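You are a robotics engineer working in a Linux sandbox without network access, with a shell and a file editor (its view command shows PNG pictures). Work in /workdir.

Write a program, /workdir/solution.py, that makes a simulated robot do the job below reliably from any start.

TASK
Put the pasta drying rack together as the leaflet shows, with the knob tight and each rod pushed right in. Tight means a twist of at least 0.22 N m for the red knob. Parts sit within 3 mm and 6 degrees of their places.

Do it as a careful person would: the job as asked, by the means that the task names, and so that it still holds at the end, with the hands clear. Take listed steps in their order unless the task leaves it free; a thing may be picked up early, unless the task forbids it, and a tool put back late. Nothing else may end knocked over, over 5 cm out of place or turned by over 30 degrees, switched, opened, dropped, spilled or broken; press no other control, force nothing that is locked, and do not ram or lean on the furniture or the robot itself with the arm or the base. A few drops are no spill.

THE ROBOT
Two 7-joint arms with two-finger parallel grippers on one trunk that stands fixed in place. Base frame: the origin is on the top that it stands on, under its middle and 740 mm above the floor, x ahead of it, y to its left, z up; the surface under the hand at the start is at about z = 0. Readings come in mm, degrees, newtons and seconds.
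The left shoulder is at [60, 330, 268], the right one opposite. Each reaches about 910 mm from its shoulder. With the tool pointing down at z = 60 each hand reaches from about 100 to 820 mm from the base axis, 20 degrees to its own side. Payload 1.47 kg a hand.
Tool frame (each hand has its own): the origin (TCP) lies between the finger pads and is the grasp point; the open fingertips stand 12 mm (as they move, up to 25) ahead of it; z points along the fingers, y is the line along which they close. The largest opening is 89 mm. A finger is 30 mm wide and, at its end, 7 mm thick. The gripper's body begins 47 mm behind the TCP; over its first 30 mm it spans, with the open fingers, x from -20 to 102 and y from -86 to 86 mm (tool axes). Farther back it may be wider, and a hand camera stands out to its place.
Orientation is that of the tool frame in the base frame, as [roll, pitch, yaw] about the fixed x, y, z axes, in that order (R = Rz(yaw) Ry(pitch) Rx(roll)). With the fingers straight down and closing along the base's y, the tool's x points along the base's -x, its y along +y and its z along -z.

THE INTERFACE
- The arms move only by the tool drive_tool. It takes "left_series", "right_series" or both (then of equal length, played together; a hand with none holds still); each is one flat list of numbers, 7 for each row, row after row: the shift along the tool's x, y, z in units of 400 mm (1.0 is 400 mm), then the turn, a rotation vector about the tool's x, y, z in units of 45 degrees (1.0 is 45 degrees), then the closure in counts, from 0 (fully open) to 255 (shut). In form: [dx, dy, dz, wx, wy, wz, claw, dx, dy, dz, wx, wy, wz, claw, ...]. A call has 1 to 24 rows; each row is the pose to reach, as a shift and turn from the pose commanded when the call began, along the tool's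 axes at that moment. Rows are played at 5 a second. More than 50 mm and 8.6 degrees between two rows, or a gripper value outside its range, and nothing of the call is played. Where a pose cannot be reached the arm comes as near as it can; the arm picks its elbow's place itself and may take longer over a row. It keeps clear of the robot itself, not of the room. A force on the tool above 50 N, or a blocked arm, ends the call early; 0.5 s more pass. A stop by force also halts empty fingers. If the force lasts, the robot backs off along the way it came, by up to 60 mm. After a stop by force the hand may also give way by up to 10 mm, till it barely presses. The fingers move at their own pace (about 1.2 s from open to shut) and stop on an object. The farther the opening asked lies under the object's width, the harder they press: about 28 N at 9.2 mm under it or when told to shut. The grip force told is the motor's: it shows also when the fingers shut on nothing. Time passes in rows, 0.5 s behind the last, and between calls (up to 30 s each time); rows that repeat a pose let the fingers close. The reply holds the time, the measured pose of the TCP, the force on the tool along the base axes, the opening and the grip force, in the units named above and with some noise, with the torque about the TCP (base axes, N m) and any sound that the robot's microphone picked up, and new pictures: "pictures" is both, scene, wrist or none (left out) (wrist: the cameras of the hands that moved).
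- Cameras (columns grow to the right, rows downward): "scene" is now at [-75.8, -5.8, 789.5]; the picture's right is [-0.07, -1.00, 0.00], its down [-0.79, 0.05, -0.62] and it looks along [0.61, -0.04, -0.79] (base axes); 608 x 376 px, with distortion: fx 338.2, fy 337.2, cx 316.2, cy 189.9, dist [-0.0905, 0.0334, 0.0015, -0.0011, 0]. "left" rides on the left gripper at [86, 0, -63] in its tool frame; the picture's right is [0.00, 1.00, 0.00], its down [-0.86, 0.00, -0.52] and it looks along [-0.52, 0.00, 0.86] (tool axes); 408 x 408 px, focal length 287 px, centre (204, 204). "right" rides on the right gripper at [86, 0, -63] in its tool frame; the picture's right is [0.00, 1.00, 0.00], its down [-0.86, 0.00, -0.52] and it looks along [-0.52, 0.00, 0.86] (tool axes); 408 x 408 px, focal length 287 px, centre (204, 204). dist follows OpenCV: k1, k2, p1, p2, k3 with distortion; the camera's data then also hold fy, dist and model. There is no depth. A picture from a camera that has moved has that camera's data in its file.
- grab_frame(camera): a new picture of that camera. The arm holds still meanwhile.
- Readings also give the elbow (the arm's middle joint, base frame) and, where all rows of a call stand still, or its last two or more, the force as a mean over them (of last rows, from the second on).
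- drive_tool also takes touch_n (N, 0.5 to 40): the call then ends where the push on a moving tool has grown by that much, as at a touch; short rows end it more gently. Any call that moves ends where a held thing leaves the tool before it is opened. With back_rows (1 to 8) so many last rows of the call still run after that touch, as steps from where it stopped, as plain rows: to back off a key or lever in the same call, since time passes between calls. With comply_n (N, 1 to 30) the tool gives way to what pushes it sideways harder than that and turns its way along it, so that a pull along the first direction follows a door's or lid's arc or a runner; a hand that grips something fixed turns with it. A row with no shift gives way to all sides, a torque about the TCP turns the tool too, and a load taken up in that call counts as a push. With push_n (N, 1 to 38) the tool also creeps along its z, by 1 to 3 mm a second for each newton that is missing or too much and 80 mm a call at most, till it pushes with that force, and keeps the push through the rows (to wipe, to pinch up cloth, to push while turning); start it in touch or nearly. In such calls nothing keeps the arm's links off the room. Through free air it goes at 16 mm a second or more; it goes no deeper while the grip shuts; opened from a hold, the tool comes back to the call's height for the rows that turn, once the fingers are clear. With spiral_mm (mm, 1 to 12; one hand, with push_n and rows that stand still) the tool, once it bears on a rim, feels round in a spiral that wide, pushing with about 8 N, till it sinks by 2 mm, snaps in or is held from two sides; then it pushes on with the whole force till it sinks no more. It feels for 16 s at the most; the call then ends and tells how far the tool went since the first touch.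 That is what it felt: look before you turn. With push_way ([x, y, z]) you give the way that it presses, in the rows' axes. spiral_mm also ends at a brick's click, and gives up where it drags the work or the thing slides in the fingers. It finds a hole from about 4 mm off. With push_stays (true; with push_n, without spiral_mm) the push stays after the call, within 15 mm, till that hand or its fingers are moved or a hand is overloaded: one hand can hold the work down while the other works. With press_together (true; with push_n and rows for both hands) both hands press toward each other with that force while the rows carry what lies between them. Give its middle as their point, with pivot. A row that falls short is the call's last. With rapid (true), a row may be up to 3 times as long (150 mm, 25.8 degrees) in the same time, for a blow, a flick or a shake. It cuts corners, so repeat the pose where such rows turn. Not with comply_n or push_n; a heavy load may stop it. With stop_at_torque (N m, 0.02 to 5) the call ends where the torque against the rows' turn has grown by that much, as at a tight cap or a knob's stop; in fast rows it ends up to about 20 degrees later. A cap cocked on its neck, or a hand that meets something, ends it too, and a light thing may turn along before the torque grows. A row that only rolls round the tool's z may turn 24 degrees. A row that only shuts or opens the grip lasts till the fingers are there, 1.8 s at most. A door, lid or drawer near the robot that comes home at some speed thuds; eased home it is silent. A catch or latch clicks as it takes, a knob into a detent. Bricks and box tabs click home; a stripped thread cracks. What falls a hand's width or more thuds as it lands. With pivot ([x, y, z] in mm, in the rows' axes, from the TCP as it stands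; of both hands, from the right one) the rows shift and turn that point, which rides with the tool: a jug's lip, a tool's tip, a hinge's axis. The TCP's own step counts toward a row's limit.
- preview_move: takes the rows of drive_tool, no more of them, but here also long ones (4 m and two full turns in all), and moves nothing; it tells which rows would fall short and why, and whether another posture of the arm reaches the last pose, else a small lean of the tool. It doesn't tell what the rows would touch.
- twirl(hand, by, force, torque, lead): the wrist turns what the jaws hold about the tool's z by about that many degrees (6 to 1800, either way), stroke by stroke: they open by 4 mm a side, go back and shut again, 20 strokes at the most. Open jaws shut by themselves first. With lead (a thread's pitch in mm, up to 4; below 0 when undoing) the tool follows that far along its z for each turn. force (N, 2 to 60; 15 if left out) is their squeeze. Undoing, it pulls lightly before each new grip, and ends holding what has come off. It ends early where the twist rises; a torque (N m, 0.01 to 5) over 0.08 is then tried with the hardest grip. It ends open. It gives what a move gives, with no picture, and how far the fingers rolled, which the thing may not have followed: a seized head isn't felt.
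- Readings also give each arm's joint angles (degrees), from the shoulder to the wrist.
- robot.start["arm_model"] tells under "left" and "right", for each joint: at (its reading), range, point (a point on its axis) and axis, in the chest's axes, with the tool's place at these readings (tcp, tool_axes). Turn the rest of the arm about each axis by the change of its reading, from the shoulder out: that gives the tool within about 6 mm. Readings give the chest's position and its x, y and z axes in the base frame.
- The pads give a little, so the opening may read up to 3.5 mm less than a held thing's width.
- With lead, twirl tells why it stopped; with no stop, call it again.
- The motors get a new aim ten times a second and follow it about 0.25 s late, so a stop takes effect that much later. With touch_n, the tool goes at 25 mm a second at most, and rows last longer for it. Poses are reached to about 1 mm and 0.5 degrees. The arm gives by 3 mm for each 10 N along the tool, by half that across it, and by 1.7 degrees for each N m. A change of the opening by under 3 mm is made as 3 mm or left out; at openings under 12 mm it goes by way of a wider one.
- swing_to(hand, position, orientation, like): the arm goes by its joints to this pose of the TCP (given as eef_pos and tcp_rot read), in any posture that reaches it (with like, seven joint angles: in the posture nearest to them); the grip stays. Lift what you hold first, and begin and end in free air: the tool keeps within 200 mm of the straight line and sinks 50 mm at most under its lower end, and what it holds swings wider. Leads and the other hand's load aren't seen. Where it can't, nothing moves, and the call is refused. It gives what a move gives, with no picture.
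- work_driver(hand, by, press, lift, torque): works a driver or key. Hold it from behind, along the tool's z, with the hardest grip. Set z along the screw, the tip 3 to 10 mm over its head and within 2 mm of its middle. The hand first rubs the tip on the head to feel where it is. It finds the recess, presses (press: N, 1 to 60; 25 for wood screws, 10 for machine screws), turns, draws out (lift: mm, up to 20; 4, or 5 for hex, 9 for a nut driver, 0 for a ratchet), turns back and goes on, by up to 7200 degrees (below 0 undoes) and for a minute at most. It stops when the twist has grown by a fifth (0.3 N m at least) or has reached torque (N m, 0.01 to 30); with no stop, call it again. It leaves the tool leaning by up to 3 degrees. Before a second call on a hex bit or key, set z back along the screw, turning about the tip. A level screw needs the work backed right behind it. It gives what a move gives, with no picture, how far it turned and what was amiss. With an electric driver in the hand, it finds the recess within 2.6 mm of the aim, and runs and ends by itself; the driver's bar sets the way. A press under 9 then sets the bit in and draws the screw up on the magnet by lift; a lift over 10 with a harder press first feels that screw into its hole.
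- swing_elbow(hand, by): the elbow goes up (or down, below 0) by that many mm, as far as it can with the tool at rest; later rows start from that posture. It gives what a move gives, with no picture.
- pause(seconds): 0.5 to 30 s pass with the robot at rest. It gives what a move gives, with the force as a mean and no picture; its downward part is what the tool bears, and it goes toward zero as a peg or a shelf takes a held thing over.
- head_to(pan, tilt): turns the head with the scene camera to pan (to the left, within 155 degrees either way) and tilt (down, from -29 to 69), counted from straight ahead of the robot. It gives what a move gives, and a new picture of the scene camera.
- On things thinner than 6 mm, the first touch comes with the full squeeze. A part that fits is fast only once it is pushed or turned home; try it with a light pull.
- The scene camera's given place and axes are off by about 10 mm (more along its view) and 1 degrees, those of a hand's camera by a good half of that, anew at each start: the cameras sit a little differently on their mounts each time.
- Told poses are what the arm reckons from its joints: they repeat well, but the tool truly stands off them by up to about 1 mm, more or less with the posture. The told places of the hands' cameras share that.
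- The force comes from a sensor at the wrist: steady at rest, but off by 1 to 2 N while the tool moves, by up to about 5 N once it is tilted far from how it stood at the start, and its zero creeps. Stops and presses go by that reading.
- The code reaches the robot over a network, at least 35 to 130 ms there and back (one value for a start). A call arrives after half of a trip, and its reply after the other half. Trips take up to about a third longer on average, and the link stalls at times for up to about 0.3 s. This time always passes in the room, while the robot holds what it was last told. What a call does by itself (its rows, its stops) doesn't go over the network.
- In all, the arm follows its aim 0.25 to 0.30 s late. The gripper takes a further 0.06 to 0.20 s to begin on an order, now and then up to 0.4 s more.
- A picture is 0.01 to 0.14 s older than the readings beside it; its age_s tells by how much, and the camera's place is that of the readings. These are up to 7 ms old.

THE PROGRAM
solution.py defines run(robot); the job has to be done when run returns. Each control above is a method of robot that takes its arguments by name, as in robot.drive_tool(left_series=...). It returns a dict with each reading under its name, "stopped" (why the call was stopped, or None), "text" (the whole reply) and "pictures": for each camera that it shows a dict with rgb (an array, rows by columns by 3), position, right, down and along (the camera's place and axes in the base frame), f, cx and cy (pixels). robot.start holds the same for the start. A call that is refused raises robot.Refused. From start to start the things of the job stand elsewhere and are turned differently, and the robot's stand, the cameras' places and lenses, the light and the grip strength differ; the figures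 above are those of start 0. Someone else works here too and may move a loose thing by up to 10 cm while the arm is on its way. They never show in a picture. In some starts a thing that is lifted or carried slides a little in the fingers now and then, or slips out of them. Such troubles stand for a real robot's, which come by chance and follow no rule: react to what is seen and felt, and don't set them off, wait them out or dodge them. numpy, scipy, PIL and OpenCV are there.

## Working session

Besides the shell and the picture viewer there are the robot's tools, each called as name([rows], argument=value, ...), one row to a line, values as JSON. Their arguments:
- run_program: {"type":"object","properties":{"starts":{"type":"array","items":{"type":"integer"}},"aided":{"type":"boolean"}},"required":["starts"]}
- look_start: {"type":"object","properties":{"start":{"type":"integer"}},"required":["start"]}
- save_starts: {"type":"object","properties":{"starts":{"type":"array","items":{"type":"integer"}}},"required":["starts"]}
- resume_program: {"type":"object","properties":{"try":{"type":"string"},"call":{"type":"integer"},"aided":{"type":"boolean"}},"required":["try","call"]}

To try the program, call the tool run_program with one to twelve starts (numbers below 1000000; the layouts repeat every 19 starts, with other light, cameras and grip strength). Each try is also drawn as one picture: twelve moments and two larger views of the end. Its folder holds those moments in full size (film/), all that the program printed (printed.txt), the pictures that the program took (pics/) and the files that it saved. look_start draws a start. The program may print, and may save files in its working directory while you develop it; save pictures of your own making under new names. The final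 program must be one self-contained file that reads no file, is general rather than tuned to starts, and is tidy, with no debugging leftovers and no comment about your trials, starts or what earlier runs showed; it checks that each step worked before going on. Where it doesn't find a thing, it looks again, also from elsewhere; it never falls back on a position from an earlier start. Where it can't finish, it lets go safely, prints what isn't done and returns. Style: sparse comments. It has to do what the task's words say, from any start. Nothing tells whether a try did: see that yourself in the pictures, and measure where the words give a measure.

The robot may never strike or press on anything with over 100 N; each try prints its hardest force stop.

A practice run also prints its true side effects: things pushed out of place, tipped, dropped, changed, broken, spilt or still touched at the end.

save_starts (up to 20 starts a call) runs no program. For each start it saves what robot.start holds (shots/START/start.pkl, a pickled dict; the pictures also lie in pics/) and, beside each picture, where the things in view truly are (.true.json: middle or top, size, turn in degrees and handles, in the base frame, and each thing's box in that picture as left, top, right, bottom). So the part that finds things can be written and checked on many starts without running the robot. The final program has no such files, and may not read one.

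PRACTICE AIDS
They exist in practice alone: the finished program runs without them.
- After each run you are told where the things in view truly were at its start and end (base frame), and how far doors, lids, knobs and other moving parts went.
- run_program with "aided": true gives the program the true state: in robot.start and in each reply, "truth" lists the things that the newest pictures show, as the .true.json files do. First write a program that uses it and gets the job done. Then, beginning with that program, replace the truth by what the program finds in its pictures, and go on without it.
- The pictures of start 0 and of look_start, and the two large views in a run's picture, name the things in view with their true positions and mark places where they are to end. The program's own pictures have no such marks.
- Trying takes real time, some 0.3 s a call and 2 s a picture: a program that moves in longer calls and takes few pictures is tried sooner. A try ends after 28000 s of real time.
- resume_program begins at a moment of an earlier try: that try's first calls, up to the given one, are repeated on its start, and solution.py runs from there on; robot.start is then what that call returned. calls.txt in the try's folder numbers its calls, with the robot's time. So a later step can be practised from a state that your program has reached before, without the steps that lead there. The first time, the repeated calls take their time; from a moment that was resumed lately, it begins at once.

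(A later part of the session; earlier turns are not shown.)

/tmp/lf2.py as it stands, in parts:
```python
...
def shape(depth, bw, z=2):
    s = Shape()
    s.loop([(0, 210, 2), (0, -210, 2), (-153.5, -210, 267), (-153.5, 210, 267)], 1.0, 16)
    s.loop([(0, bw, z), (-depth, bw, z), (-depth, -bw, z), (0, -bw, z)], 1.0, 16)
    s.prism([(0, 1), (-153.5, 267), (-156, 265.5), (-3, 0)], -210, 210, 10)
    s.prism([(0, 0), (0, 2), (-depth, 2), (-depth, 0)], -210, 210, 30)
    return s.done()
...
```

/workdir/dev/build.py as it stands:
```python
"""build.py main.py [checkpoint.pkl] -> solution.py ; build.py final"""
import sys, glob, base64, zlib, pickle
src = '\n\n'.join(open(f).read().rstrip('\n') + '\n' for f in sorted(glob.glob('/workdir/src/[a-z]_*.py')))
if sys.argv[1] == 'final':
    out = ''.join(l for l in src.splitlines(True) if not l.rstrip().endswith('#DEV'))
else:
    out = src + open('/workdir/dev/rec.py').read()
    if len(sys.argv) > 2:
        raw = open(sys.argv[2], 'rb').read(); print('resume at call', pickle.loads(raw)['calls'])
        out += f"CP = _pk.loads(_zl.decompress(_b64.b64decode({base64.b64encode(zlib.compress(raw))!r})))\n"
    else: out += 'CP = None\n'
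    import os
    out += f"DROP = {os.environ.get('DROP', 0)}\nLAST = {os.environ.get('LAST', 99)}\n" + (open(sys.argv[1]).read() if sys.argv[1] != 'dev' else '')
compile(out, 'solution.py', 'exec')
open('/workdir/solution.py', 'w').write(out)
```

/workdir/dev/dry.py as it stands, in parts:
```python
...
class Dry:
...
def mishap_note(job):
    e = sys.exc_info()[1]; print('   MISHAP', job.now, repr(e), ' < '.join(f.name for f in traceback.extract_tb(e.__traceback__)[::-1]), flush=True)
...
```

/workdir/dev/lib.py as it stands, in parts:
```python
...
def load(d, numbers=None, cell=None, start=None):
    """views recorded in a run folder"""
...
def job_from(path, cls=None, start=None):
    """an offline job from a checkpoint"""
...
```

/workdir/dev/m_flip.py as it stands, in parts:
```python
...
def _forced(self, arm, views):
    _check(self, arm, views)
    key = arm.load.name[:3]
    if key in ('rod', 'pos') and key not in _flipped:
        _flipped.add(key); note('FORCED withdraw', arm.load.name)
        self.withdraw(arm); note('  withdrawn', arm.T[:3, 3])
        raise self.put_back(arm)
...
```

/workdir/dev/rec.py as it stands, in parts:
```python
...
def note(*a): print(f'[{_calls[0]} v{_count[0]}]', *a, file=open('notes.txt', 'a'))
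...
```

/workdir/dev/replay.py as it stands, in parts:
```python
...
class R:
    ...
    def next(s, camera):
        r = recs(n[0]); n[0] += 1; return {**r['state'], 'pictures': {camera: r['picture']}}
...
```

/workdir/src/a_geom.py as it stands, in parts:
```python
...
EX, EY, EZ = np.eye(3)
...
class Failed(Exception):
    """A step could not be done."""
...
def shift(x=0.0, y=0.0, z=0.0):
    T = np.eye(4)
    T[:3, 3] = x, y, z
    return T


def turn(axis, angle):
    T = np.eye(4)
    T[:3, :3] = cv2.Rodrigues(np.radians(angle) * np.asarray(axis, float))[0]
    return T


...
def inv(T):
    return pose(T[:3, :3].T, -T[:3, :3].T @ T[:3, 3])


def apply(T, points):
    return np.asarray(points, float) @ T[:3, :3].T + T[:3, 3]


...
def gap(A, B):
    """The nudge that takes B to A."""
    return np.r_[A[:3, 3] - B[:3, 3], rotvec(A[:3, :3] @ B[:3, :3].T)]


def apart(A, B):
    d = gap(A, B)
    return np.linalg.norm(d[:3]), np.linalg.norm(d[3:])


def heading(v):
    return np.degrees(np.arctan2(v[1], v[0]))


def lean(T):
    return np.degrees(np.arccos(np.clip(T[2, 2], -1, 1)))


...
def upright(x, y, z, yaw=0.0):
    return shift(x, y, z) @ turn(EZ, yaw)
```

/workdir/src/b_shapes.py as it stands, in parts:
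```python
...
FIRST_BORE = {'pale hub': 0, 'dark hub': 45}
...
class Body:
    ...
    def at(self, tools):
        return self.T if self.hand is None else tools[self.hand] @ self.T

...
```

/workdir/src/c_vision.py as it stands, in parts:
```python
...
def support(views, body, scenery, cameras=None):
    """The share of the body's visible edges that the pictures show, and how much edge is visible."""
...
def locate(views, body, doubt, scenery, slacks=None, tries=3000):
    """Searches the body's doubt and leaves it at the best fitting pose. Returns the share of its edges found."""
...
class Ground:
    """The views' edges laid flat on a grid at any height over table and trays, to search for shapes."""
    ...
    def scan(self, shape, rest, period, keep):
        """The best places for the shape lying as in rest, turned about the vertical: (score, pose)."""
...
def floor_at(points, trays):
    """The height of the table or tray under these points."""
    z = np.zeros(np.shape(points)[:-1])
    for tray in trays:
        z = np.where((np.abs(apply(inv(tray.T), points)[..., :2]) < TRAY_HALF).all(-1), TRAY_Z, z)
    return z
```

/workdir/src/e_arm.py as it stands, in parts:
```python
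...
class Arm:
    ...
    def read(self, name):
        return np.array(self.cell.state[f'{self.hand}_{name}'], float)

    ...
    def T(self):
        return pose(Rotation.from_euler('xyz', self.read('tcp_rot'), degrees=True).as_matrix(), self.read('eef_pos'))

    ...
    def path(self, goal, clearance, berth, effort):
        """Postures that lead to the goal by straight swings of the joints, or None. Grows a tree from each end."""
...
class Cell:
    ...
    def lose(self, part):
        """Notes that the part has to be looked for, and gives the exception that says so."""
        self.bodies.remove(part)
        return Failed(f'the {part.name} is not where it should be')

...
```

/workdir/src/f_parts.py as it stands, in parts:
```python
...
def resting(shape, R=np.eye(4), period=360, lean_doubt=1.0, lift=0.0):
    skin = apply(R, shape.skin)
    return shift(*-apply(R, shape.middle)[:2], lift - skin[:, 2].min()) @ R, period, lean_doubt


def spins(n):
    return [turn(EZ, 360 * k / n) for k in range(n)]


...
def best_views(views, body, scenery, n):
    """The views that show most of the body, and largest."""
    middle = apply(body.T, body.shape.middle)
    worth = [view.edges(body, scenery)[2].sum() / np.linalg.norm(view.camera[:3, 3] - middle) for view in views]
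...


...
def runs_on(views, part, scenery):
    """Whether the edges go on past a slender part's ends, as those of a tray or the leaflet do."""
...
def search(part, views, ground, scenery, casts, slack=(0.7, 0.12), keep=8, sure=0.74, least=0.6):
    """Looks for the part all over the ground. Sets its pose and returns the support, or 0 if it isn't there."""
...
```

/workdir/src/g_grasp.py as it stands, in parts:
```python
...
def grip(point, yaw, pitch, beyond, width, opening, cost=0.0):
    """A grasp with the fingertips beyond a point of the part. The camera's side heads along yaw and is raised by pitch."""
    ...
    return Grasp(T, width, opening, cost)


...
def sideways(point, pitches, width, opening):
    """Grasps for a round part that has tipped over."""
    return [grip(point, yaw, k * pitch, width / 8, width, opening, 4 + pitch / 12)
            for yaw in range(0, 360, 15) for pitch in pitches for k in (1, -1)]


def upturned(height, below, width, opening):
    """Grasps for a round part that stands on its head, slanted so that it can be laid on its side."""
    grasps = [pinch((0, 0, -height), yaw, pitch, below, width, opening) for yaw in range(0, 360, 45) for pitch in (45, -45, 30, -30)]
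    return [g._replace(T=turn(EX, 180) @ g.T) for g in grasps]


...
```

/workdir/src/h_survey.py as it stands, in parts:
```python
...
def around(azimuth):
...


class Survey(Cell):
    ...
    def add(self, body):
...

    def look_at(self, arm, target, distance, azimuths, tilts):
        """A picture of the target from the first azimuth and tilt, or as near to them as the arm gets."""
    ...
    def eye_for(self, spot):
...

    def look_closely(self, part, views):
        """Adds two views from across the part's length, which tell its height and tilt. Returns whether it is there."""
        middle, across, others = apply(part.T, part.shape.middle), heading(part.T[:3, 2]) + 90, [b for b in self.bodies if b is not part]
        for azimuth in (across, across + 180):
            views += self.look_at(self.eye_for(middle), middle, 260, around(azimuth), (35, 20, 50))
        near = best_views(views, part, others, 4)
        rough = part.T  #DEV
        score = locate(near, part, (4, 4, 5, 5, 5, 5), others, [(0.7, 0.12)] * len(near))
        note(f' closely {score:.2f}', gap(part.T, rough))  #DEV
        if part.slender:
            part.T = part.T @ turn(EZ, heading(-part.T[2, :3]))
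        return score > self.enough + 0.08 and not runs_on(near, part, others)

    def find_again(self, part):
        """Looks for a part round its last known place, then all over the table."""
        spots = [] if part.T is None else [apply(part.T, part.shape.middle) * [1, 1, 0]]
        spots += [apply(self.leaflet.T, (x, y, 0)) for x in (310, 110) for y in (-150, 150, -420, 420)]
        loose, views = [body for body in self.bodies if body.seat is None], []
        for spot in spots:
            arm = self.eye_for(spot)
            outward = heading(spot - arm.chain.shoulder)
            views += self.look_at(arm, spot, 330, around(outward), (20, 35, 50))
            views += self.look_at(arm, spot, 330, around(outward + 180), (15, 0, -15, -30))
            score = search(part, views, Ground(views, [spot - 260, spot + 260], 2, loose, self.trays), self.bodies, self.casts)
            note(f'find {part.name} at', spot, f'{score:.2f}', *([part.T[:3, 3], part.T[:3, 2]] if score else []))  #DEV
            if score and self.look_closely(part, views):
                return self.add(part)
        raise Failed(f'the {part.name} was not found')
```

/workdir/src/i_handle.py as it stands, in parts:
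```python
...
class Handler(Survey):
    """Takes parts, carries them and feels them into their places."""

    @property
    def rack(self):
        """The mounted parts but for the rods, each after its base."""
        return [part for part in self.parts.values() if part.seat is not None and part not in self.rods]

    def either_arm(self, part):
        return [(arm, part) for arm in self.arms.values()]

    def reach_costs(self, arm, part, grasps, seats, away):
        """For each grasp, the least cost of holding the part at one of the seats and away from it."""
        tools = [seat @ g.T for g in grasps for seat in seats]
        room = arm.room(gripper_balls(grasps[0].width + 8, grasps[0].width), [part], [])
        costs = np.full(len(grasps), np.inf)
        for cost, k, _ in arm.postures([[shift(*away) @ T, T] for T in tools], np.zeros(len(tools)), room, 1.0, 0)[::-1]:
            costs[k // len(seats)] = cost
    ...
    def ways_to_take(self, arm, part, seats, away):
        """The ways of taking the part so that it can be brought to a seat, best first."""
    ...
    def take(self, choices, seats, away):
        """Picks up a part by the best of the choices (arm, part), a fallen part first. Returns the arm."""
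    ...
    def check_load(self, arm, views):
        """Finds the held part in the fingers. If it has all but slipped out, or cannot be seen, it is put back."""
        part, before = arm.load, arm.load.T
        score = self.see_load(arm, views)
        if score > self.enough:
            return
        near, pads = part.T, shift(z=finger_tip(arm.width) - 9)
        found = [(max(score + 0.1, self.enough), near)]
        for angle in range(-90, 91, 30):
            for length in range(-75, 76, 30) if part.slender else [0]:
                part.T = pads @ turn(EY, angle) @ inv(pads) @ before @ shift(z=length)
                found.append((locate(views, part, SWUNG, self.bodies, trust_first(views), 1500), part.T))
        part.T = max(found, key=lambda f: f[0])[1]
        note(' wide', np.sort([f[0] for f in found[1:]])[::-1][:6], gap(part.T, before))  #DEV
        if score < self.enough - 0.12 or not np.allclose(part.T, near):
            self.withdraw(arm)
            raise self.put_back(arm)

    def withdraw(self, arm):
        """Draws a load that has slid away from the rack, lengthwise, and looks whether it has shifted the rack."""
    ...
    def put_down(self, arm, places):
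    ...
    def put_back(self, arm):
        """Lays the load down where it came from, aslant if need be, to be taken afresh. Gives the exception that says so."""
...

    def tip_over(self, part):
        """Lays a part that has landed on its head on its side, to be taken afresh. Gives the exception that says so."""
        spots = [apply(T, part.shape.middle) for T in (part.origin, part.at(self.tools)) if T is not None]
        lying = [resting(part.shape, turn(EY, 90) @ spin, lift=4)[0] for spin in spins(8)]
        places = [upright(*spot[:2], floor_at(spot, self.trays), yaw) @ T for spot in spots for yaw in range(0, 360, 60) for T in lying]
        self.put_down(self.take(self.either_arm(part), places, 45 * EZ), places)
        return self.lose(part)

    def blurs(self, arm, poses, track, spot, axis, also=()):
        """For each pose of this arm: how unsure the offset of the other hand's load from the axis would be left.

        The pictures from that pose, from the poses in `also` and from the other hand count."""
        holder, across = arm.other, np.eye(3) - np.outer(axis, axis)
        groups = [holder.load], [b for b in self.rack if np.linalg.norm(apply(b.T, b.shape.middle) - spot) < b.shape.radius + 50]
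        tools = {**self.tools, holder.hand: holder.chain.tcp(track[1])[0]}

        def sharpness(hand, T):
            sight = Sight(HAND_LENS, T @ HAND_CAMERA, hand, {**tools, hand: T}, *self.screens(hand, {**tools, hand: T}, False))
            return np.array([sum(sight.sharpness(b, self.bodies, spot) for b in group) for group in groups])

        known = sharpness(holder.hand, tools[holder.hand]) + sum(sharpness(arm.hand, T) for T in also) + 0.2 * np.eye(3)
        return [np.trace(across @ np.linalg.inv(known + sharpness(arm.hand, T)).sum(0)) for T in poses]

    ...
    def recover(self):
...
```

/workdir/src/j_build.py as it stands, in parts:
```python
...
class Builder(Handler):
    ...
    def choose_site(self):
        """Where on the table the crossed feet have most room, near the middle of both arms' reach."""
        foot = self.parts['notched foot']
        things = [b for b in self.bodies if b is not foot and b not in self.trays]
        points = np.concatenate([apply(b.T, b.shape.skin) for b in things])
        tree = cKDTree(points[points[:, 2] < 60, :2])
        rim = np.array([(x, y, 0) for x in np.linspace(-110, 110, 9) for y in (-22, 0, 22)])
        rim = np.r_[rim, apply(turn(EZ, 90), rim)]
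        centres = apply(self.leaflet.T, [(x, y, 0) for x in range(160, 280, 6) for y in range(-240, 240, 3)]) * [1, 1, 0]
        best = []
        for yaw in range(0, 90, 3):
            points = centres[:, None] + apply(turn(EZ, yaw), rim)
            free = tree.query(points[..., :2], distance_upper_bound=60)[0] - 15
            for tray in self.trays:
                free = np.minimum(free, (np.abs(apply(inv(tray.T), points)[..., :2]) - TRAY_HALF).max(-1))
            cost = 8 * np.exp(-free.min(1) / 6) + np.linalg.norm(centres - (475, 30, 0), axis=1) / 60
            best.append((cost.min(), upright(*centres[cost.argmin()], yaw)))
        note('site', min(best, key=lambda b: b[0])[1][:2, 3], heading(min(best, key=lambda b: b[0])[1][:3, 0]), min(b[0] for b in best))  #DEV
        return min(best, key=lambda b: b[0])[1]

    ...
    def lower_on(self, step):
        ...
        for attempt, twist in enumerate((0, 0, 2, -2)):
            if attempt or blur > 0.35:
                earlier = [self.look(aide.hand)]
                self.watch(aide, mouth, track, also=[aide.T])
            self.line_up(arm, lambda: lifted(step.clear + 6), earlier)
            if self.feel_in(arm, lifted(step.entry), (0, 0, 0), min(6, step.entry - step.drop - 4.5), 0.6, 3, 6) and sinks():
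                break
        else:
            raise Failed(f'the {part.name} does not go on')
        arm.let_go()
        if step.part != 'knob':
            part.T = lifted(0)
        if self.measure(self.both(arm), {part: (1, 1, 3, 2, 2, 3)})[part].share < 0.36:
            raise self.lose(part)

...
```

```bash
cd /workdir; python3 - <<'E'
p='/workdir/src/g_grasp.py'; s=open(p).read()
s=s.replace('''    return [grip(point, yaw, k * pitch, width / 8, width, opening, 4 + pitch / 12)
            for yaw in range(0, 360, 15) for pitch in pitches for k in (1, -1)]
''','''    return [grip(point, yaw, k * pitch, beyond, width, opening, 8 - beyond / 2 + pitch / 12)
            for yaw in range(0, 360, 15) for pitch in pitches for k in (1, -1) for beyond in (8, 4)]
''')
s=s.replace("slanted so that it can be laid on its side.","slanted so that it can be tipped over.")
open(p,'w').write(s)

p='/workdir/src/h_survey.py'; s=open(p).read()
old=s[s.index("    def look_closely"):s.index("    def find_again")]
new='''    def look_closely(self, part, views):
        """Adds two views from across the part's length, which tell its height, tilt and spin. Returns whether it is there."""
        rough, others, found = part.T, [b for b in self.bodies if b is not part], []
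        middle, across = apply(rough, part.shape.middle), heading(rough[:3, 2]) + (90 if part.slender else 55)
        for azimuth in (across, across + 180):
            views += self.look_at(self.eye_for(middle), middle, 260, around(azimuth), (35, 20, 50))
        near = best_views(views, part, others, 4)
        for spin in range(0, 90, 15) if len(part.twins) == 4 and not part.slender else [0]:
            part.T = rough @ turn(EZ, spin)
            found.append((locate(near, part, (4, 4, 5, 5, 5, 5), others, [(0.7, 0.12)] * len(near)), part.T))
        score, part.T = max(found, key=lambda f: f[0])
        note(' closely', np.array([f[0] for f in found]), gap(part.T, rough))  #DEV
        if part.slender:
            part.T = part.T @ turn(EZ, heading(-part.T[2, :3]))
        return score > self.enough + 0.08 and not runs_on(near, part, others)

    def follow_tray(self, tray):
        """Looks where a tray has gone. What is on it has gone with it."""
        old, middle = tray.T, tray.T[:3, 3]
        riders = [b for b in self.bodies if b is not tray and b.seat is None and not b.hand and floor_at(apply(b.T, b.shape.middle), [tray])]
        homes = [part for part in self.parts.values() if part.origin is not None and floor_at(apply(part.origin, part.shape.middle), [tray])]
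        views = [view for back in (0, 180) for view in self.look_at(self.eye_for(middle), middle, 440, around(self.ahead + back), (10, 25, -10))]
        found = [(0.65, old)]
        for _, tray.T in Ground(views, [middle - 320, middle + 320], 6, [self.leaflet]).scan(tray.shape, np.eye(4), 180, 5):
            found.append((locate(views, tray, (5, 5, 0.5, 0.1, 0.1, 1.5), [self.leaflet, *self.rack], tries=400), tray.T))
        best = max((f for f in found if apart(f[1], old)[0] < 150), key=lambda f: f[0])[1]
        tray.T = min((best @ spin for spin in spins(2)), key=lambda T: apart(T, old)[1])
        note(' tray', np.array([f[0] for f in found]), gap(tray.T, old), [b.name for b in riders])  #DEV
        if max(apart(tray.T, old)) > 3:
            for body in riders:
                body.T = tray.T @ inv(old) @ body.T
            for part in homes:
                part.origin = tray.T @ inv(old) @ part.origin

'''
s=s.replace(old,new)
s=s.replace('''            score = search(part, views, Ground(views, [spot - 260''','''            for tray in self.trays:
                share, visible = support(views[-2:], tray, self.bodies)
                note(f' tray shows {share:.2f} {visible:.0f}')  #DEV
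                if share < 0.3 and visible > 30 and floor_at(spot, [tray]):
                    self.follow_tray(tray)
            score = search(part, views, Ground(views, [spot - 260''')
s=s.replace('''    @property
    def area(self):''','''    @property
    def rack(self):
        """The mounted parts but for the rods, each after its base."""
        return [part for part in self.parts.values() if part.seat is not None and part not in self.rods]

    @property
    def area(self):''')
open(p,'w').write(s)

p='/workdir/src/i_handle.py'; s=open(p).read()
s=s.replace('''    @property
    def rack(self):
        """The mounted parts but for the rods, each after its base."""
        return [part for part in self.parts.values() if part.seat is not None and part not in self.rods]

''','')
old=s[s.index("    def tip_over"):s.index("    def blurs")]
new='''    def tip_over(self, part):
        """Tips a part that has landed on its head: a hub so far that it falls flat, the knob onto its side."""
        spots = [apply(T, part.shape.middle) for T in (part.origin, part.at(self.tools)) if T is not None]
        tilt = 50 if part.name in FIRST_BORE and self.dither < 5 else 90
        lying = [resting(part.shape, turn(EY, tilt) @ spin, lift=4)[0] for spin in spins(8)]
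        places = [upright(*spot[:2], floor_at(spot, self.trays), yaw) @ T for spot in spots for yaw in range(0, 360, 60) for T in lying]
        self.put_down(self.take(self.either_arm(part), places, 45 * EZ), places)
        return self.lose(part)

'''
s=s.replace(old,new)
open(p,'w').write(s)

p='/workdir/src/j_build.py'; s=open(p).read()
s=s.replace("            raise Failed(f'the {part.name} does not go on')","            raise self.put_back(arm)")
open(p,'w').write(s)
E
cd dev; grep -n "find pale\|find dark\|closely" ../runs/060_start36/notes.txt ../runs/060_start40/notes.txt | cut -c1-170 | head -30
```

```text
../runs/060_start36/notes.txt:21:[50 v20]  closely 0.88 [-0.04  0.04  0.04  0.25  0.1  -0.03]
../runs/060_start36/notes.txt:36:[84 v32]  closely 0.88 [ 0.    0.01 -0.05 -0.02  0.12  0.02]
../runs/060_start36/notes.txt:45:[108 v41]  closely 0.88 [ 0.14  0.11 -0.21 -0.08  0.05 -0.03]
../runs/060_start36/notes.txt:75:[183 v65]  closely 0.83 [-0.41 -0.01  0.15 -0.01  1.13  0.  ]
../runs/060_start36/notes.txt:99:[250 v87] find pale hub at [ 553.81 -435.29    0.  ] 0.83 [ 546.99 -453.85   46.75] [ 0.5   0.87 -0.  ]
../runs/060_start36/notes.txt:100:[254 v89]  closely 0.84 [-0.17  0.16 -0.06  0.02 -0.04 -0.03]
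../runs/060_start36/notes.txt:109:[280 v97] find pale hub at [ 555.79 -436.94    0.  ] 0.81 [ 555.87 -436.22   48.25] [ 0.01  0.   -1.  ]
../runs/060_start36/notes.txt:110:[284 v99]  closely 0.79 [-0.13 -0.12  0.23 -0.12  0.28 -9.17]
../runs/060_start36/notes.txt:121:[310 v107] find pale hub at [ 555.76 -435.96    0.  ] 0.63 [ 566.78 -420.91   46.57] [-0.5  -0.87 -0.  ]
../runs/060_start36/notes.txt:122:[314 v109]  closely 0.62 [-0.28  0.   -0.39  0.02  0.16  0.03]
../runs/060_start40/notes.txt:22:[51 v21]  closely 0.85 [ 0.03  0.04 -0.13  0.06  0.03  0.01]
../runs/060_start40/notes.txt:59:[146 v50]  closely 0.85 [ 0.09 -0.14 -0.26  0.1   1.2   0.02]
../runs/060_start40/notes.txt:81:[213 v68] find pale hub at [ 554.75 -384.49    0.  ] 0.83 [ 575.53 -346.42   46.06] [-1.    0.07  0.  ]
../runs/060_start40/notes.txt:82:[217 v70]  closely 0.85 [ 0.09 -0.11 -0.13 -0.02  0.1  -0.04]
../runs/060_start40/notes.txt:91:[248 v78] find pale hub at [ 556.74 -344.94    0.  ] 0.85 [ 556.08 -345.66   47.72] [ 0.01 -0.01 -1.  ]
../runs/060_start40/notes.txt:92:[252 v80]  closely 0.82 [ 0.02  0.01  0.58  0.19  0.35 14.62]
../runs/060_start40/notes.txt:104:[286 v88] find pale hub at [ 556.03 -346.61    0.  ] 0.83 [ 544.16 -361.22   45.77] [0.5  0.86 0.  ]
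../runs/060_start40/notes.txt:105:[290 v90]  closely 0.83 [-0.   -0.01  0.05 -0.09 -0.15 -0.11]
../runs/060_start40/notes.txt:139:[389 v117] find dark hub at [ 553.39 -275.79    0.  ] 0.66 [ 565.62 -290.43   44.49] [-0.5   0.87 -0.  ]
../runs/060_start40/notes.txt:140:[393 v119]  closely 0.69 [ 0.04 -0.06  0.43  0.13 -0.04  0.03]
../runs/060_start40/notes.txt:161:[478 v127] find dark hub at [ 557.08 -274.3     0.  ] 0.67 [ 547.45 -258.14   44.37] [ 0.5  -0.87  0.  ]
../runs/060_start40/notes.txt:162:[482 v129]  closely 0.69 [-0.13  0.01  0.68  4.7  -8.2  -0.03]
```

```bash
cd /workdir/dev; cat > t_spin.py <<'E'
from lib import *
import re
def setup(run, cp, ns):
    job = job_from(f'/workdir/runs/{run}/{cp}.pkl'); vs = load(f'/workdir/runs/{run}', ns)[1]
    return job, vs
for run, cp, name, n, p, z in (('060_start36', 'cp_m284', 'pale hub', 109, [566.78, -420.91, 46.57], [-0.5, -0.87, 0]), ('060_start40', 'cp_05', 'dark hub', 119, [565.62, -290.43, 44.49], [-0.5, 0.87, 0]), ('060_start40', 'cp_04', 'pale hub', 90, [544.16, -361.22, 45.77], [0.5, 0.86, 0])):
    if not os.path.exists(f'/workdir/runs/{run}/{cp}.pkl'): cp = 'cp_04'
    job, vs = setup(run, cp, range(n - 4, n)); part = job.parts[name]; part.hand = None
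    job.bodies = [b for b in job.bodies if b is not part and b.name != 'pale hub']
    part.T = shift(*p) @ turn(EZ, heading(np.array(z))) @ turn(EY, 90)
    job.look_at = lambda *a: []
    t = time.process_time(); print(run, job.look_closely(part, vs), time.process_time() - t)
print('trays')
for run in ('060_start27', '060_start23', '060_start30', '060_start20', '059_start125', '059_start165', '058_start112'):
    job = job_from(f'/workdir/runs/{run}/cp_01.pkl'); job.bodies = [b for b in job.bodies if b not in job.parts.values()]
    for m in list(re.finditer(r'v(\d+)\] find (.*?) at \[(.*?)\]', open(f'/workdir/runs/{run}/notes.txt').read()))[:6]:
        n = int(m[1]); vs = load(f'/workdir/runs/{run}', [n - 2, n - 1])[1]; spot = np.array(m[3].split(), float)
        print(run, n, m[2], [np.round(support(vs, t, job.bodies), 2) for t in job.trays if floor_at(spot, [t])])
E
OMP_NUM_THREADS=1 python3 t_spin.py
```

```text
 closely [0.61 0.62 0.82 0.82 0.82 0.62] [ -0.29   0.02  -0.4  -25.62 -44.91  -0.11]
060_start36 True 6.020502775
 closely [0.69 0.69 0.83 0.84 0.84 0.68] [  0.02  -0.18   0.69 -24.79  43.55  -0.03]
060_start40 True 5.723201402999999
 closely [0.83 0.83 0.63 0.66 0.64 0.83] [ 0.   -0.01  0.05 -2.   -3.86 -0.06]
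060_start40 True 5.713609838
trays
060_start27 41 post [array([  0.06, 162.  ])]
060_start27 58 pale hub []
060_start27 74 collar [array([  0.04, 104.  ])]
060_start27 90 dark hub [array([  0.07, 162.  ])]
060_start27 106 washer [array([  0.09, 114.  ])]
060_start27 122 knob [array([  0.05, 107.  ])]
060_start23 16 knob [array([  0.68, 112.  ])]
060_start23 45 post [array([  0.04, 150.  ])]
060_start23 62 pale hub []
060_start23 79 collar [array([  0.04, 106.  ])]
060_start23 81 collar [array([  0.05, 116.  ])]
060_start23 83 collar []
060_start30 41 post [array([  0.76, 148.  ])]
060_start30 61 pale hub []
060_start30 63 pale hub [array([  0.19, 111.  ])]
060_start30 65 pale hub []
060_start30 67 pale hub []
060_start30 69 pale hub [array([  0.44, 132.  ])]
060_start20 34 post [array([  0.48, 139.  ])]
060_start20 49 post [array([  0.37, 149.  ])]
060_start20 69 pale hub [array([  0.36, 113.  ])]
060_start20 79 pale hub [array([  0.3, 121. ])]
060_start20 89 pale hub [array([  0.31, 109.  ])]
060_start20 118 dark hub [array([  0.34, 153.  ])]
059_start125 64 dark hub [array([  0.79, 159.  ])]
059_start125 166 rod 5 [array([ 0.67, 98.  ])]
059_start125 188 rod 6 [array([  0.88, 158.  ])]
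059_start165 66 dark hub [array([  0.66, 104.  ])]
059_start165 93 knob [array([  0.89, 105.  ])]
058_start112 54 collar [array([ 0.77, 97.  ])]
058_start112 90 knob [array([  0.79, 122.  ])]
```

```bash
cd /workdir; sed -i 's/if share < 0.3 and visible > 30 and floor_at(spot, \[tray\]):/if share < 0.25 and visible > 80:/' src/h_survey.py; cd dev; cat > t_tray2.py <<'E'
from lib import *
for run, cp, ns in (('060_start27', 'cp_m111', [39, 40]), ('060_start23', 'cp_m119', [43, 44]), ('060_start30', 'cp_04', [61, 62]), ('060_start20', 'cp_04', [67, 68])):
    job = job_from(f'/workdir/runs/{run}/{cp}.pkl'); vs = load(f'/workdir/runs/{run}', ns)[1]
    it = iter(vs); job.look_at = lambda *a: [next(it)]
    tray = min(job.trays, key=lambda t: t.T[1, 3]); t = time.process_time(); job.follow_tray(tray); print(time.process_time() - t)
E
OMP_NUM_THREADS=1 python3 t_tray2.py; (OMP_NUM_THREADS=1 timeout 500 python3 t_flip.py 13 2 > /tmp/f1.txt 2>&1 & OMP_NUM_THREADS=1 timeout 500 python3 t_flip.py 4 7 > /tmp/f2.txt 2>&1; wait); cut -c1-150 /tmp/f1.txt /tmp/f2.txt
```

```text
 tray [0.65 0.87 0.42 0.38 0.26 0.27] [-20.29 -76.72   0.16  -0.05   0.02   6.75] ['dark hub', 'collar', 'washer', 'knob', 'cradle', 'pedestal']
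1.0936249519999999
 tray [0.65 0.89 0.42 0.36 0.42 0.41] [-16.08 -74.21   0.52  -0.01   0.12   4.56] ['dark hub', 'collar', 'washer', 'cradle', 'pedestal', 'knob']
1.1207138720000003
 tray [0.65 0.94 0.58 0.46 0.5  0.42] [-1.85 31.48  0.08  0.07 -0.06  0.61] ['dark hub', 'collar', 'washer', 'knob', 'cradle', 'pedestal']
1.1191322809999997
 tray [0.65 0.91 0.64 0.5  0.44 0.47] [-2.08  0.89  0.3   0.07 -0.03 -0.04] ['pale hub', 'dark hub', 'collar', 'washer', 'knob', 'cradle', 'pedestal']
1.084942796
   MISHAP fitting the pale hub Failed('the pale hub cannot be reached') take < tip_over < fit_part < build
   MISHAP fitting the pale hub Failed('the pale hub cannot be reached') take < tip_over < fit_part < build
   MISHAP fitting the pale hub Failed('the pale hub cannot be reached') take < tip_over < fit_part < build
   MISHAP fitting the pale hub Failed('the pale hub cannot be reached') take < tip_over < fit_part < build
   MISHAP fitting the pale hub Failed('the pale hub cannot be reached') take < tip_over < fit_part < build
   MISHAP fitting the pale hub Failed('the pale hub cannot be reached') take < tip_over < fit_part < build
   MISHAP fitting the pale hub Failed('the pale hub cannot be reached') take < tip_over < fit_part < build
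13 the pale hub cannot be reached rss 98
   MISHAP fitting the pale hub Failed('the pale hub cannot be reached') take < tip_over < fit_part < build
   MISHAP fitting the pale hub Failed('the pale hub cannot be reached') take < tip_over < fit_part < build
   MISHAP fitting the pale hub Failed('the pale hub cannot be reached') take < tip_over < fit_part < build
   MISHAP fitting the pale hub Failed('the pale hub cannot be reached') take < tip_over < fit_part < build
   take pale hub: right cost 5.2 w72 tilt 30 seen 0.80 [0. 0. 0. 0. 0. 0.] cpu 108
    put down [-0.03 -0.01  1.19  0.    0.   -0.  ] cpu 123
   MISHAP fitting the pale hub Failed('the pale hub is not where it should be') fit_part < build
   take pale hub: right cost 10.5 w34 tilt 44 seen 0.80 [0. 0. 0. 0. 0. 0.] cpu 128
   MISHAP fitting the dark hub Failed('the dark hub cannot be reached') take < tip_over < fit_part < build
   MISHAP fitting the dark hub Failed('the dark hub cannot be reached') take < tip_over < fit_part < build
   MISHAP fitting the dark hub Failed('the dark hub cannot be reached') take < tip_over < fit_part < build
   MISHAP fitting the dark hub Failed('the dark hub cannot be reached') take < tip_over < fit_part < build
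   take dark hub: right cost 7.4 w72 tilt 30 seen 0.80 [0. 0. 0. 0. 0. 0.] cpu 266
    put down [-0.01 -0.    1.19  0.    0.    0.  ] cpu 297
   MISHAP fitting the dark hub Failed('the dark hub is not where it should be') fit_part < build
   take dark hub: right cost 14.2 w72 tilt 36 seen 0.80 [0. 0. 0. 0. 0. 0.] cpu 301
   take knob: right cost 6.5 w34 tilt 30 seen 0.80 [0. 0. 0. 0. 0. 0.] cpu 337
    put down [-0.05 -0.01  1.18  0.    0.    0.  ] cpu 346
   MISHAP fitting the knob Failed('the knob is not where it should be') fit_part < build
   take knob: right cost 18.1 w34 tilt 25 seen 0.80 [0. 0. 0. 0. 0. 0.] cpu 348
2 enough rss 387
   MISHAP fitting the pale hub Failed('the pale hub cannot be reached') take < tip_over < fit_part < build
   MISHAP fitting the pale hub Failed('the pale hub cannot be reached') take < tip_over < fit_part < build
   MISHAP fitting the pale hub Failed('the pale hub cannot be reached') take < tip_over < fit_part < build
   MISHAP fitting the pale hub Failed('the pale hub cannot be reached') take < tip_over < fit_part < build
   take pale hub: right cost 6.7 w72 tilt 45 seen 0.80 [0. 0. 0. 0. 0. 0.] cpu 90
    put down [-0.03 -0.01  1.2   0.    0.   -0.  ] cpu 97
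   MISHAP fitting the pale hub Failed('the pale hub is not where it should be') fit_part < build
   take pale hub: right cost 8.0 w34 tilt 50 seen 0.80 [0. 0. 0. 0. 0. 0.] cpu 101
   MISHAP fitting the dark hub Failed('the dark hub cannot be reached') take < tip_over < fit_part < build
   MISHAP fitting the dark hub Failed('the dark hub cannot be reached') take < tip_over < fit_part < build
   MISHAP fitting the dark hub Failed('the dark hub cannot be reached') take < tip_over < fit_part < build
   MISHAP fitting the dark hub Failed('the dark hub cannot be reached') take < tip_over < fit_part < build
   take dark hub: right cost 6.2 w72 tilt 30 seen 0.80 [0. 0. 0. 0. 0. 0.] cpu 229
    put down [-0.04  0.    1.18  0.   -0.   -0.  ] cpu 246
   MISHAP fitting the dark hub Failed('the dark hub is not where it should be') fit_part < build
   take dark hub: right cost 9.0 w34 tilt 44 seen 0.80 [0. 0. 0. 0. 0. 0.] cpu 249
   take knob: right cost 6.1 w34 tilt 30 seen 0.80 [0. 0. 0. 0. 0. 0.] cpu 269
    put down [-0.03 -0.01  1.19  0.   -0.   -0.  ] cpu 274
   MISHAP fitting the knob Failed('the knob is not where it should be') fit_part < build
   take knob: right cost 12.2 w34 tilt 20 seen 0.80 [0. 0. 0. 0. 0. 0.] cpu 276
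4 enough rss 387
   MISHAP fitting the pale hub Failed('the pale hub cannot be reached') take < tip_over < fit_part < build
   MISHAP fitting the pale hub Failed('the pale hub cannot be reached') take < tip_over < fit_part < build
   MISHAP fitting the pale hub Failed('the pale hub cannot be reached') take < tip_over < fit_part < build
   MISHAP fitting the pale hub Failed('the pale hub cannot be reached') take < tip_over < fit_part < build
   take pale hub: right cost 5.4 w72 tilt 30 seen 0.80 [0. 0. 0. 0. 0. 0.] cpu 366
    put down [-0.03  0.01  1.2  -0.    0.    0.  ] cpu 378
   MISHAP fitting the pale hub Failed('the pale hub is not where it should be') fit_part < build
   take pale hub: right cost 11.1 w34 tilt 44 seen 0.80 [0. 0. 0. 0. 0. 0.] cpu 381
   MISHAP fitting the dark hub Failed('the dark hub cannot be reached') take < tip_over < fit_part < build
   MISHAP fitting the dark hub Failed('the dark hub cannot be reached') take < tip_over < fit_part < build
   MISHAP fitting the dark hub Failed('the dark hub cannot be reached') take < tip_over < fit_part < build
   MISHAP fitting the dark hub Failed('the dark hub cannot be reached') take < tip_over < fit_part < build
```

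```bash
cd /workdir; sed -i 's/for yaw in range(0, 360, 45) for pitch in (45, -45, 30, -30)\]/for yaw in range(0, 360, 45) for pitch in (62, -62, 45, -45, 30, -30)]/' src/g_grasp.py; sed -i 's/tilt = 50 if part.name in FIRST_BORE and self.dither < 5 else 90/tilt = 56 if part.name in FIRST_BORE and self.dither < 4 else 90/' src/i_handle.py; cd dev; cat > t_flip3.py <<'E'
from dry import *
for lay in map(int, sys.argv[1:]):
    job = job_from(f'/workdir/dev/cache/start{lay}/cp_01.pkl'); job.robot = Dry(job)
    for n in ('notched foot', 'arched foot', 'post'): job.bodies.remove(job.parts[n])
    for name in ('pale hub', 'dark hub'):
        part = job.parts[name]; m = apply(part.T, part.shape.middle); keep = part.T; part.origin = part.T
        part.T = upright(*m[:2], floor_at(m, job.trays), 10) @ resting(part.shape, turn(EY, 180))[0]
        for tilt, lift in ((56, 4), (56, 15), (90, 4)):
            lying = [resting(part.shape, turn(EY, tilt) @ spin, lift=lift)[0] for spin in spins(8)]
            places = [upright(*m[:2], floor_at(m, job.trays), yaw) @ T for yaw in range(0, 360, 60) for T in lying]
            t = time.process_time()
            ws = [job.ways_to_take(a, part, places, 45 * EZ) for a in job.arms.values()]
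            print(lay, name, m.round(), tilt, lift, [(len(w), round(w[0].cost, 1), round(180 - lean(w[0].lying @ w[0].grasp.T))) if w else 0 for w in ws], round(time.process_time() - t), flush=True)
        part.T = keep; job.bodies.remove(part)
E
(OMP_NUM_THREADS=1 timeout 550 python3 t_flip3.py 13 2 > /tmp/f1.txt 2>&1 & OMP_NUM_THREADS=1 timeout 550 python3 t_flip3.py 4 7 > /tmp/f2.txt 2>&1; wait); cut -c1-150 /tmp/f1.txt /tmp/f2.txt
```

```text
13 pale hub [ 876. -303.   29.] 56 4 [0, 0] 0
13 pale hub [ 876. -303.   29.] 56 15 [0, 0] 0
13 pale hub [ 876. -303.   29.] 90 4 [0, 0] 0
13 dark hub [ 726. -226.   29.] 56 4 [0, 0] 3
13 dark hub [ 726. -226.   29.] 56 15 [(4, np.float64(16.0), 45), (15, np.float64(8.4), 45)] 3
13 dark hub [ 726. -226.   29.] 90 4 [(39, np.float64(14.6), 45), (66, np.float64(5.2), 30)] 3
2 pale hub [ 553. -386.   29.] 56 4 [0, 0] 4
2 pale hub [ 553. -386.   29.] 56 15 [0, (12, np.float64(16.8), 65)] 5
2 pale hub [ 553. -386.   29.] 90 4 [0, (91, np.float64(4.5), 30)] 6
2 dark hub [ 552. -276.   29.] 56 4 [0, 0] 4
2 dark hub [ 552. -276.   29.] 56 15 [(11, np.float64(14.3), 45), (23, np.float64(6.6), 45)] 5
2 dark hub [ 552. -276.   29.] 90 4 [(42, np.float64(12.3), 30), (129, np.float64(4.5), 30)] 5
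4 pale hub [ 583. -547.   26.] 56 4 [0, 0] 2
4 pale hub [ 583. -547.   26.] 56 15 [0, 0] 2
4 pale hub [ 583. -547.   26.] 90 4 [0, (42, np.float64(5.4), 30)] 2
4 dark hub [ 553. -375.   29.] 56 4 [0, 0] 4
4 dark hub [ 553. -375.   29.] 56 15 [0, (17, np.float64(6.9), 45)] 4
4 dark hub [ 553. -375.   29.] 90 4 [(19, np.float64(19.6), 62), (120, np.float64(4.4), 30)] 4
7 pale hub [ 555. -389.   28.] 56 4 [0, (19, np.float64(7.0), 45)] 4
7 pale hub [ 555. -389.   28.] 56 15 [0, (38, np.float64(6.0), 45)] 5
7 pale hub [ 555. -389.   28.] 90 4 [0, (116, np.float64(4.0), 30)] 6
7 dark hub [ 554. -279.   28.] 56 4 [0, 0] 4
7 dark hub [ 554. -279.   28.] 56 15 [(11, np.float64(14.8), 45), (25, np.float64(6.6), 45)] 4
7 dark hub [ 554. -279.   28.] 90 4 [(42, np.float64(12.5), 30), (150, np.float64(3.9), 30)] 5
```

```bash
cd /workdir; sed -i 's/for pitch in (62, -62, 45, -45, 30, -30)\]/for pitch in (45, -45, 30, -30)]/' src/g_grasp.py; python3 - <<'E'
p='/workdir/src/i_handle.py'; s=open(p).read()
old=s[s.index("        tilt = 56 if"):s.index("        places = [upright(*spot[:2], floor_at(spot, self.trays), yaw)")]
new='''        tilt, lifts = (56, (12, 26)) if part.name in FIRST_BORE and self.dither < 2 else (90, (4,))
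        lying = [resting(part.shape, turn(EY, tilt) @ spin, lift=lift)[0] for spin in spins(8) for lift in lifts]
'''
s=s.replace(old,new)
open(p,'w').write(s)
E
cd dev; (OMP_NUM_THREADS=1 timeout 560 python3 t_flip.py 2 > /tmp/f1.txt 2>&1 & OMP_NUM_THREADS=1 timeout 560 python3 t_flip.py 4 > /tmp/f2.txt 2>&1; wait); cut -c1-150 /tmp/f1.txt /tmp/f2.txt
```

```text
   take pale hub: right cost 7.3 w72 tilt 45 seen 0.80 [0. 0. 0. 0. 0. 0.] cpu 23
    put down [-0.   -0.01  1.19  0.    0.   -0.  ] cpu 43
   MISHAP fitting the pale hub Failed('the pale hub is not where it should be') fit_part < build
   take pale hub: right cost 6.7 w34 tilt 16 seen 0.80 [0. 0. 0. 0. 0. 0.] cpu 45
   take dark hub: right cost 5.9 w72 tilt 45 seen 0.80 [0. 0. 0. 0. 0. 0.] cpu 87
    put down [-0.04 -0.    1.19  0.01  0.   -0.  ] cpu 117
   MISHAP fitting the dark hub Failed('the dark hub is not where it should be') fit_part < build
   take dark hub: right cost 5.8 w34 tilt 32 seen 0.80 [0. 0. 0. 0. 0. 0.] cpu 120
   take knob: right cost 6.5 w34 tilt 30 seen 0.80 [0. 0. 0. 0. 0. 0.] cpu 149
    put down [-0.05 -0.01  1.18  0.    0.    0.  ] cpu 158
   MISHAP fitting the knob Failed('the knob is not where it should be') fit_part < build
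   take knob: right cost 17.8 w34 tilt 29 seen 0.80 [0. 0. 0. 0. 0. 0.] cpu 160
2 enough rss 331
   take pale hub: right cost 5.9 w72 tilt 45 seen 0.80 [0. 0. 0. 0. 0. 0.] cpu 19
    put down [-0.04 -0.03  1.18  0.    0.   -0.  ] cpu 39
   MISHAP fitting the pale hub Failed('the pale hub is not where it should be') fit_part < build
   take pale hub: right cost 4.7 w34 tilt 56 seen 0.80 [0. 0. 0. 0. 0. 0.] cpu 45
   take dark hub: right cost 6.1 w72 tilt 45 seen 0.80 [0. 0. 0. 0. 0. 0.] cpu 97
    put down [-0.01 -0.    1.19  0.    0.   -0.  ] cpu 132
   MISHAP fitting the dark hub Failed('the dark hub is not where it should be') fit_part < build
   take dark hub: right cost 5.5 w34 tilt 36 seen 0.80 [0. 0. 0. 0. 0. 0.] cpu 135
   take knob: right cost 6.1 w34 tilt 30 seen 0.80 [0. 0. 0. 0. 0. 0.] cpu 176
    put down [-0.03  0.    1.19  0.   -0.   -0.  ] cpu 182
   MISHAP fitting the knob Failed('the knob is not where it should be') fit_part < build
   take knob: right cost 12.2 w34 tilt 25 seen 0.80 [0. 0. 0. 0. 0. 0.] cpu 185
4 enough rss 298
```

```bash
cd /workdir; cat > dev/m_flip2.py <<'E'

def _lay(job, part, angle):
    spot = apply(part.T, part.shape.middle)
    lying = [resting(part.shape, turn(EY, angle) @ spin, lift=lift)[0] for spin in spins(8) for lift in ((4,) if angle == 90 else (12, 26))]
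    places = [upright(*spot[:2], floor_at(spot, job.trays), yaw) @ T for yaw in range(0, 360, 60) for T in lying]
    note('LAY', part.name, angle)
    job.put_down(job.take(job.either_arm(part), places, 45 * EZ), places); job.lose(part); job.recover()
_begin = begin; _flipped = set()
_PLAN = {'pale hub': 124, 'collar': 90, 'dark hub': 124, 'knob': 90}
def begin(job, name):
    _begin(job, name)
    part = job.parts.get(name[12:])
    if part and part.name in _PLAN and part.name not in _flipped:
        _flipped.add(part.name)
        try:
            if not set(job.parts.values()) <= set(job.bodies): job.recover()
            _lay(job, part, _PLAN[part.name])
            note('LAID', part.name, part.T[:3, 2])
        except (Failed, job.robot.Refused): mishap_note(job)
_check = Handler.check_load
def _forced(self, arm, views):
    _check(self, arm, views)
    key = arm.load.name[:3]
    if key in ('pos',) and key not in _flipped:
        _flipped.add(key); note('FORCED withdraw', arm.load.name)
        self.withdraw(arm); note('  withdrawn', arm.T[:3, 3])
        raise self.put_back(arm)
Handler.check_load = _forced
E
rm -rf bak/ctx16a; cp -r src bak/ctx16a; LAST=10 python3 dev/build.py dev runs/059_start165/cp_m321.pkl; grep -n "knob" runs/059_start165/notes.txt | tail -14 | cut -c1-150; sed -n 318,322p runs/059_start165/calls.txt | cut -c1-100
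```

```text
resume at call 321
119:[307 v89] MISHAP Failed('the knob is not where it should be') | stopped in row 6 (right hand): the held thing left the tool; the commanded pose is
120:[307 v89] == 8 fitting the knob t=563 real=1172 cpu=153 rss=284
122:[317 v93] find knob at [ 647.78 -124.65    0.  ] 0.76 [ 532.87 -210.17   44.22] [-0.   -0.08 -1.  ]
124:[321 v95] MISHAP Failed('the knob cannot be reached') | None | take < lower_on < fit_part < build
125:[321 v95] == 8 fitting the knob t=592 real=1206 cpu=156 rss=284
127:[325 v97] MISHAP Failed('the knob cannot be reached') | None | take < lower_on < fit_part < build
128:[325 v97] == 8 fitting the knob t=596 real=1212 cpu=157 rss=284
130:[329 v99] MISHAP Failed('the knob cannot be reached') | None | take < lower_on < fit_part < build
131:[329 v99] == 8 fitting the knob t=600 real=1219 cpu=159 rss=284
133:[333 v101] MISHAP Failed('the knob cannot be reached') | None | take < lower_on < fit_part < build
134:[333 v101] == 8 fitting the knob t=605 real=1226 cpu=160 rss=284
136:[337 v103] MISHAP Failed('the knob cannot be reached') | None | take < lower_on < fit_part < build
137:[337 v103] == 8 fitting the knob t=610 real=1234 cpu=162 rss=284
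139:[341 v105] MISHAP Failed('the knob cannot be reached') | None | take < lower_on < fit_part < build
318 587.7 s swing_to
319 587.8 s grab_frame
320 591.9 s swing_to
321 592.0 s grab_frame
322 593.6 s swing_to
```

resume_program(try="runs/059_start165", call=321)

```text
start 165: the program ran to its end; ended at 2843 s after 260 calls; force stops 0; side effects: none; picture: runs/061_start165/film.png
truly, at the start (base frame, mm): notched foot middle [465.0, -29.0, 12.0], turned -112.0 degrees; arched foot middle [614.0, -348.0, 22.0], turned 135.0 degrees; rack post middle [654.0, -281.0, 35.0], turned -135.0 degrees; pale hub middle [875.0, -304.0, 29.0], turned 1.0 degrees; drying rod middle [381.0, 229.0, 27.0], turned 45.0 degrees; drying rod middle [354.0, 202.0, 27.0], turned 45.0 degrees; drying rod middle [327.0, 175.0, 27.0], turned 45.0 degrees; drying rod middle [300.0, 148.0, 27.0], turned 45.0 degrees; red collar middle [686.0, -3.0, 14.0], turned -87.0 degrees; dark hub middle [727.0, -228.0, 29.0], turned 135.0 degrees; drying rod middle [273.0, 122.0, 27.0], turned 45.0 degrees; drying rod middle [246.0, 95.0, 27.0], turned 45.0 degrees; drying rod middle [219.0, 68.0, 27.0], turned 45.0 degrees; drying rod middle [192.0, 41.0, 27.0], turned 45.0 degrees; brass washer middle [819.0, -199.0, 19.0], turned 135.0 degrees; red knob middle [755.0, -136.0, 26.0], turned 135.0 degrees
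truly, at the end (base frame, mm): notched foot middle [508.0, -3.0, 12.0], turned -95.0 degrees; arched foot middle [508.0, -3.0, 12.0], turned 175.0 degrees; rack post middle [509.0, -3.0, 135.0], turned 83.0 degrees; pale hub middle [509.0, -3.0, 180.0], turned 86.0 degrees; drying rod middle [381.0, 229.0, 27.0], turned 45.0 degrees; drying rod middle [354.0, 202.0, 27.0], turned 45.0 degrees; drying rod middle [327.0, 175.0, 27.0], turned 45.0 degrees; drying rod middle [300.0, 148.0, 27.0], turned 45.0 degrees; dark hub middle [509.0, -3.0, 234.0], turned 81.0 degrees; drying rod middle [273.0, 122.0, 27.0], turned 45.0 degrees; drying rod middle [246.0, 95.0, 27.0], turned 45.0 degrees; drying rod middle [219.0, 68.0, 27.0], turned 45.0 degrees; drying rod middle [192.0, 41.0, 27.0], turned 45.0 degrees; brass washer middle [509.0, -3.0, 254.0], turned 90.0 degrees; red knob middle [787.0, -515.0, 17.0], turned -119.0 degrees; rod board middle [259.0, 164.0, 14.0], turned 135.0 degrees
```

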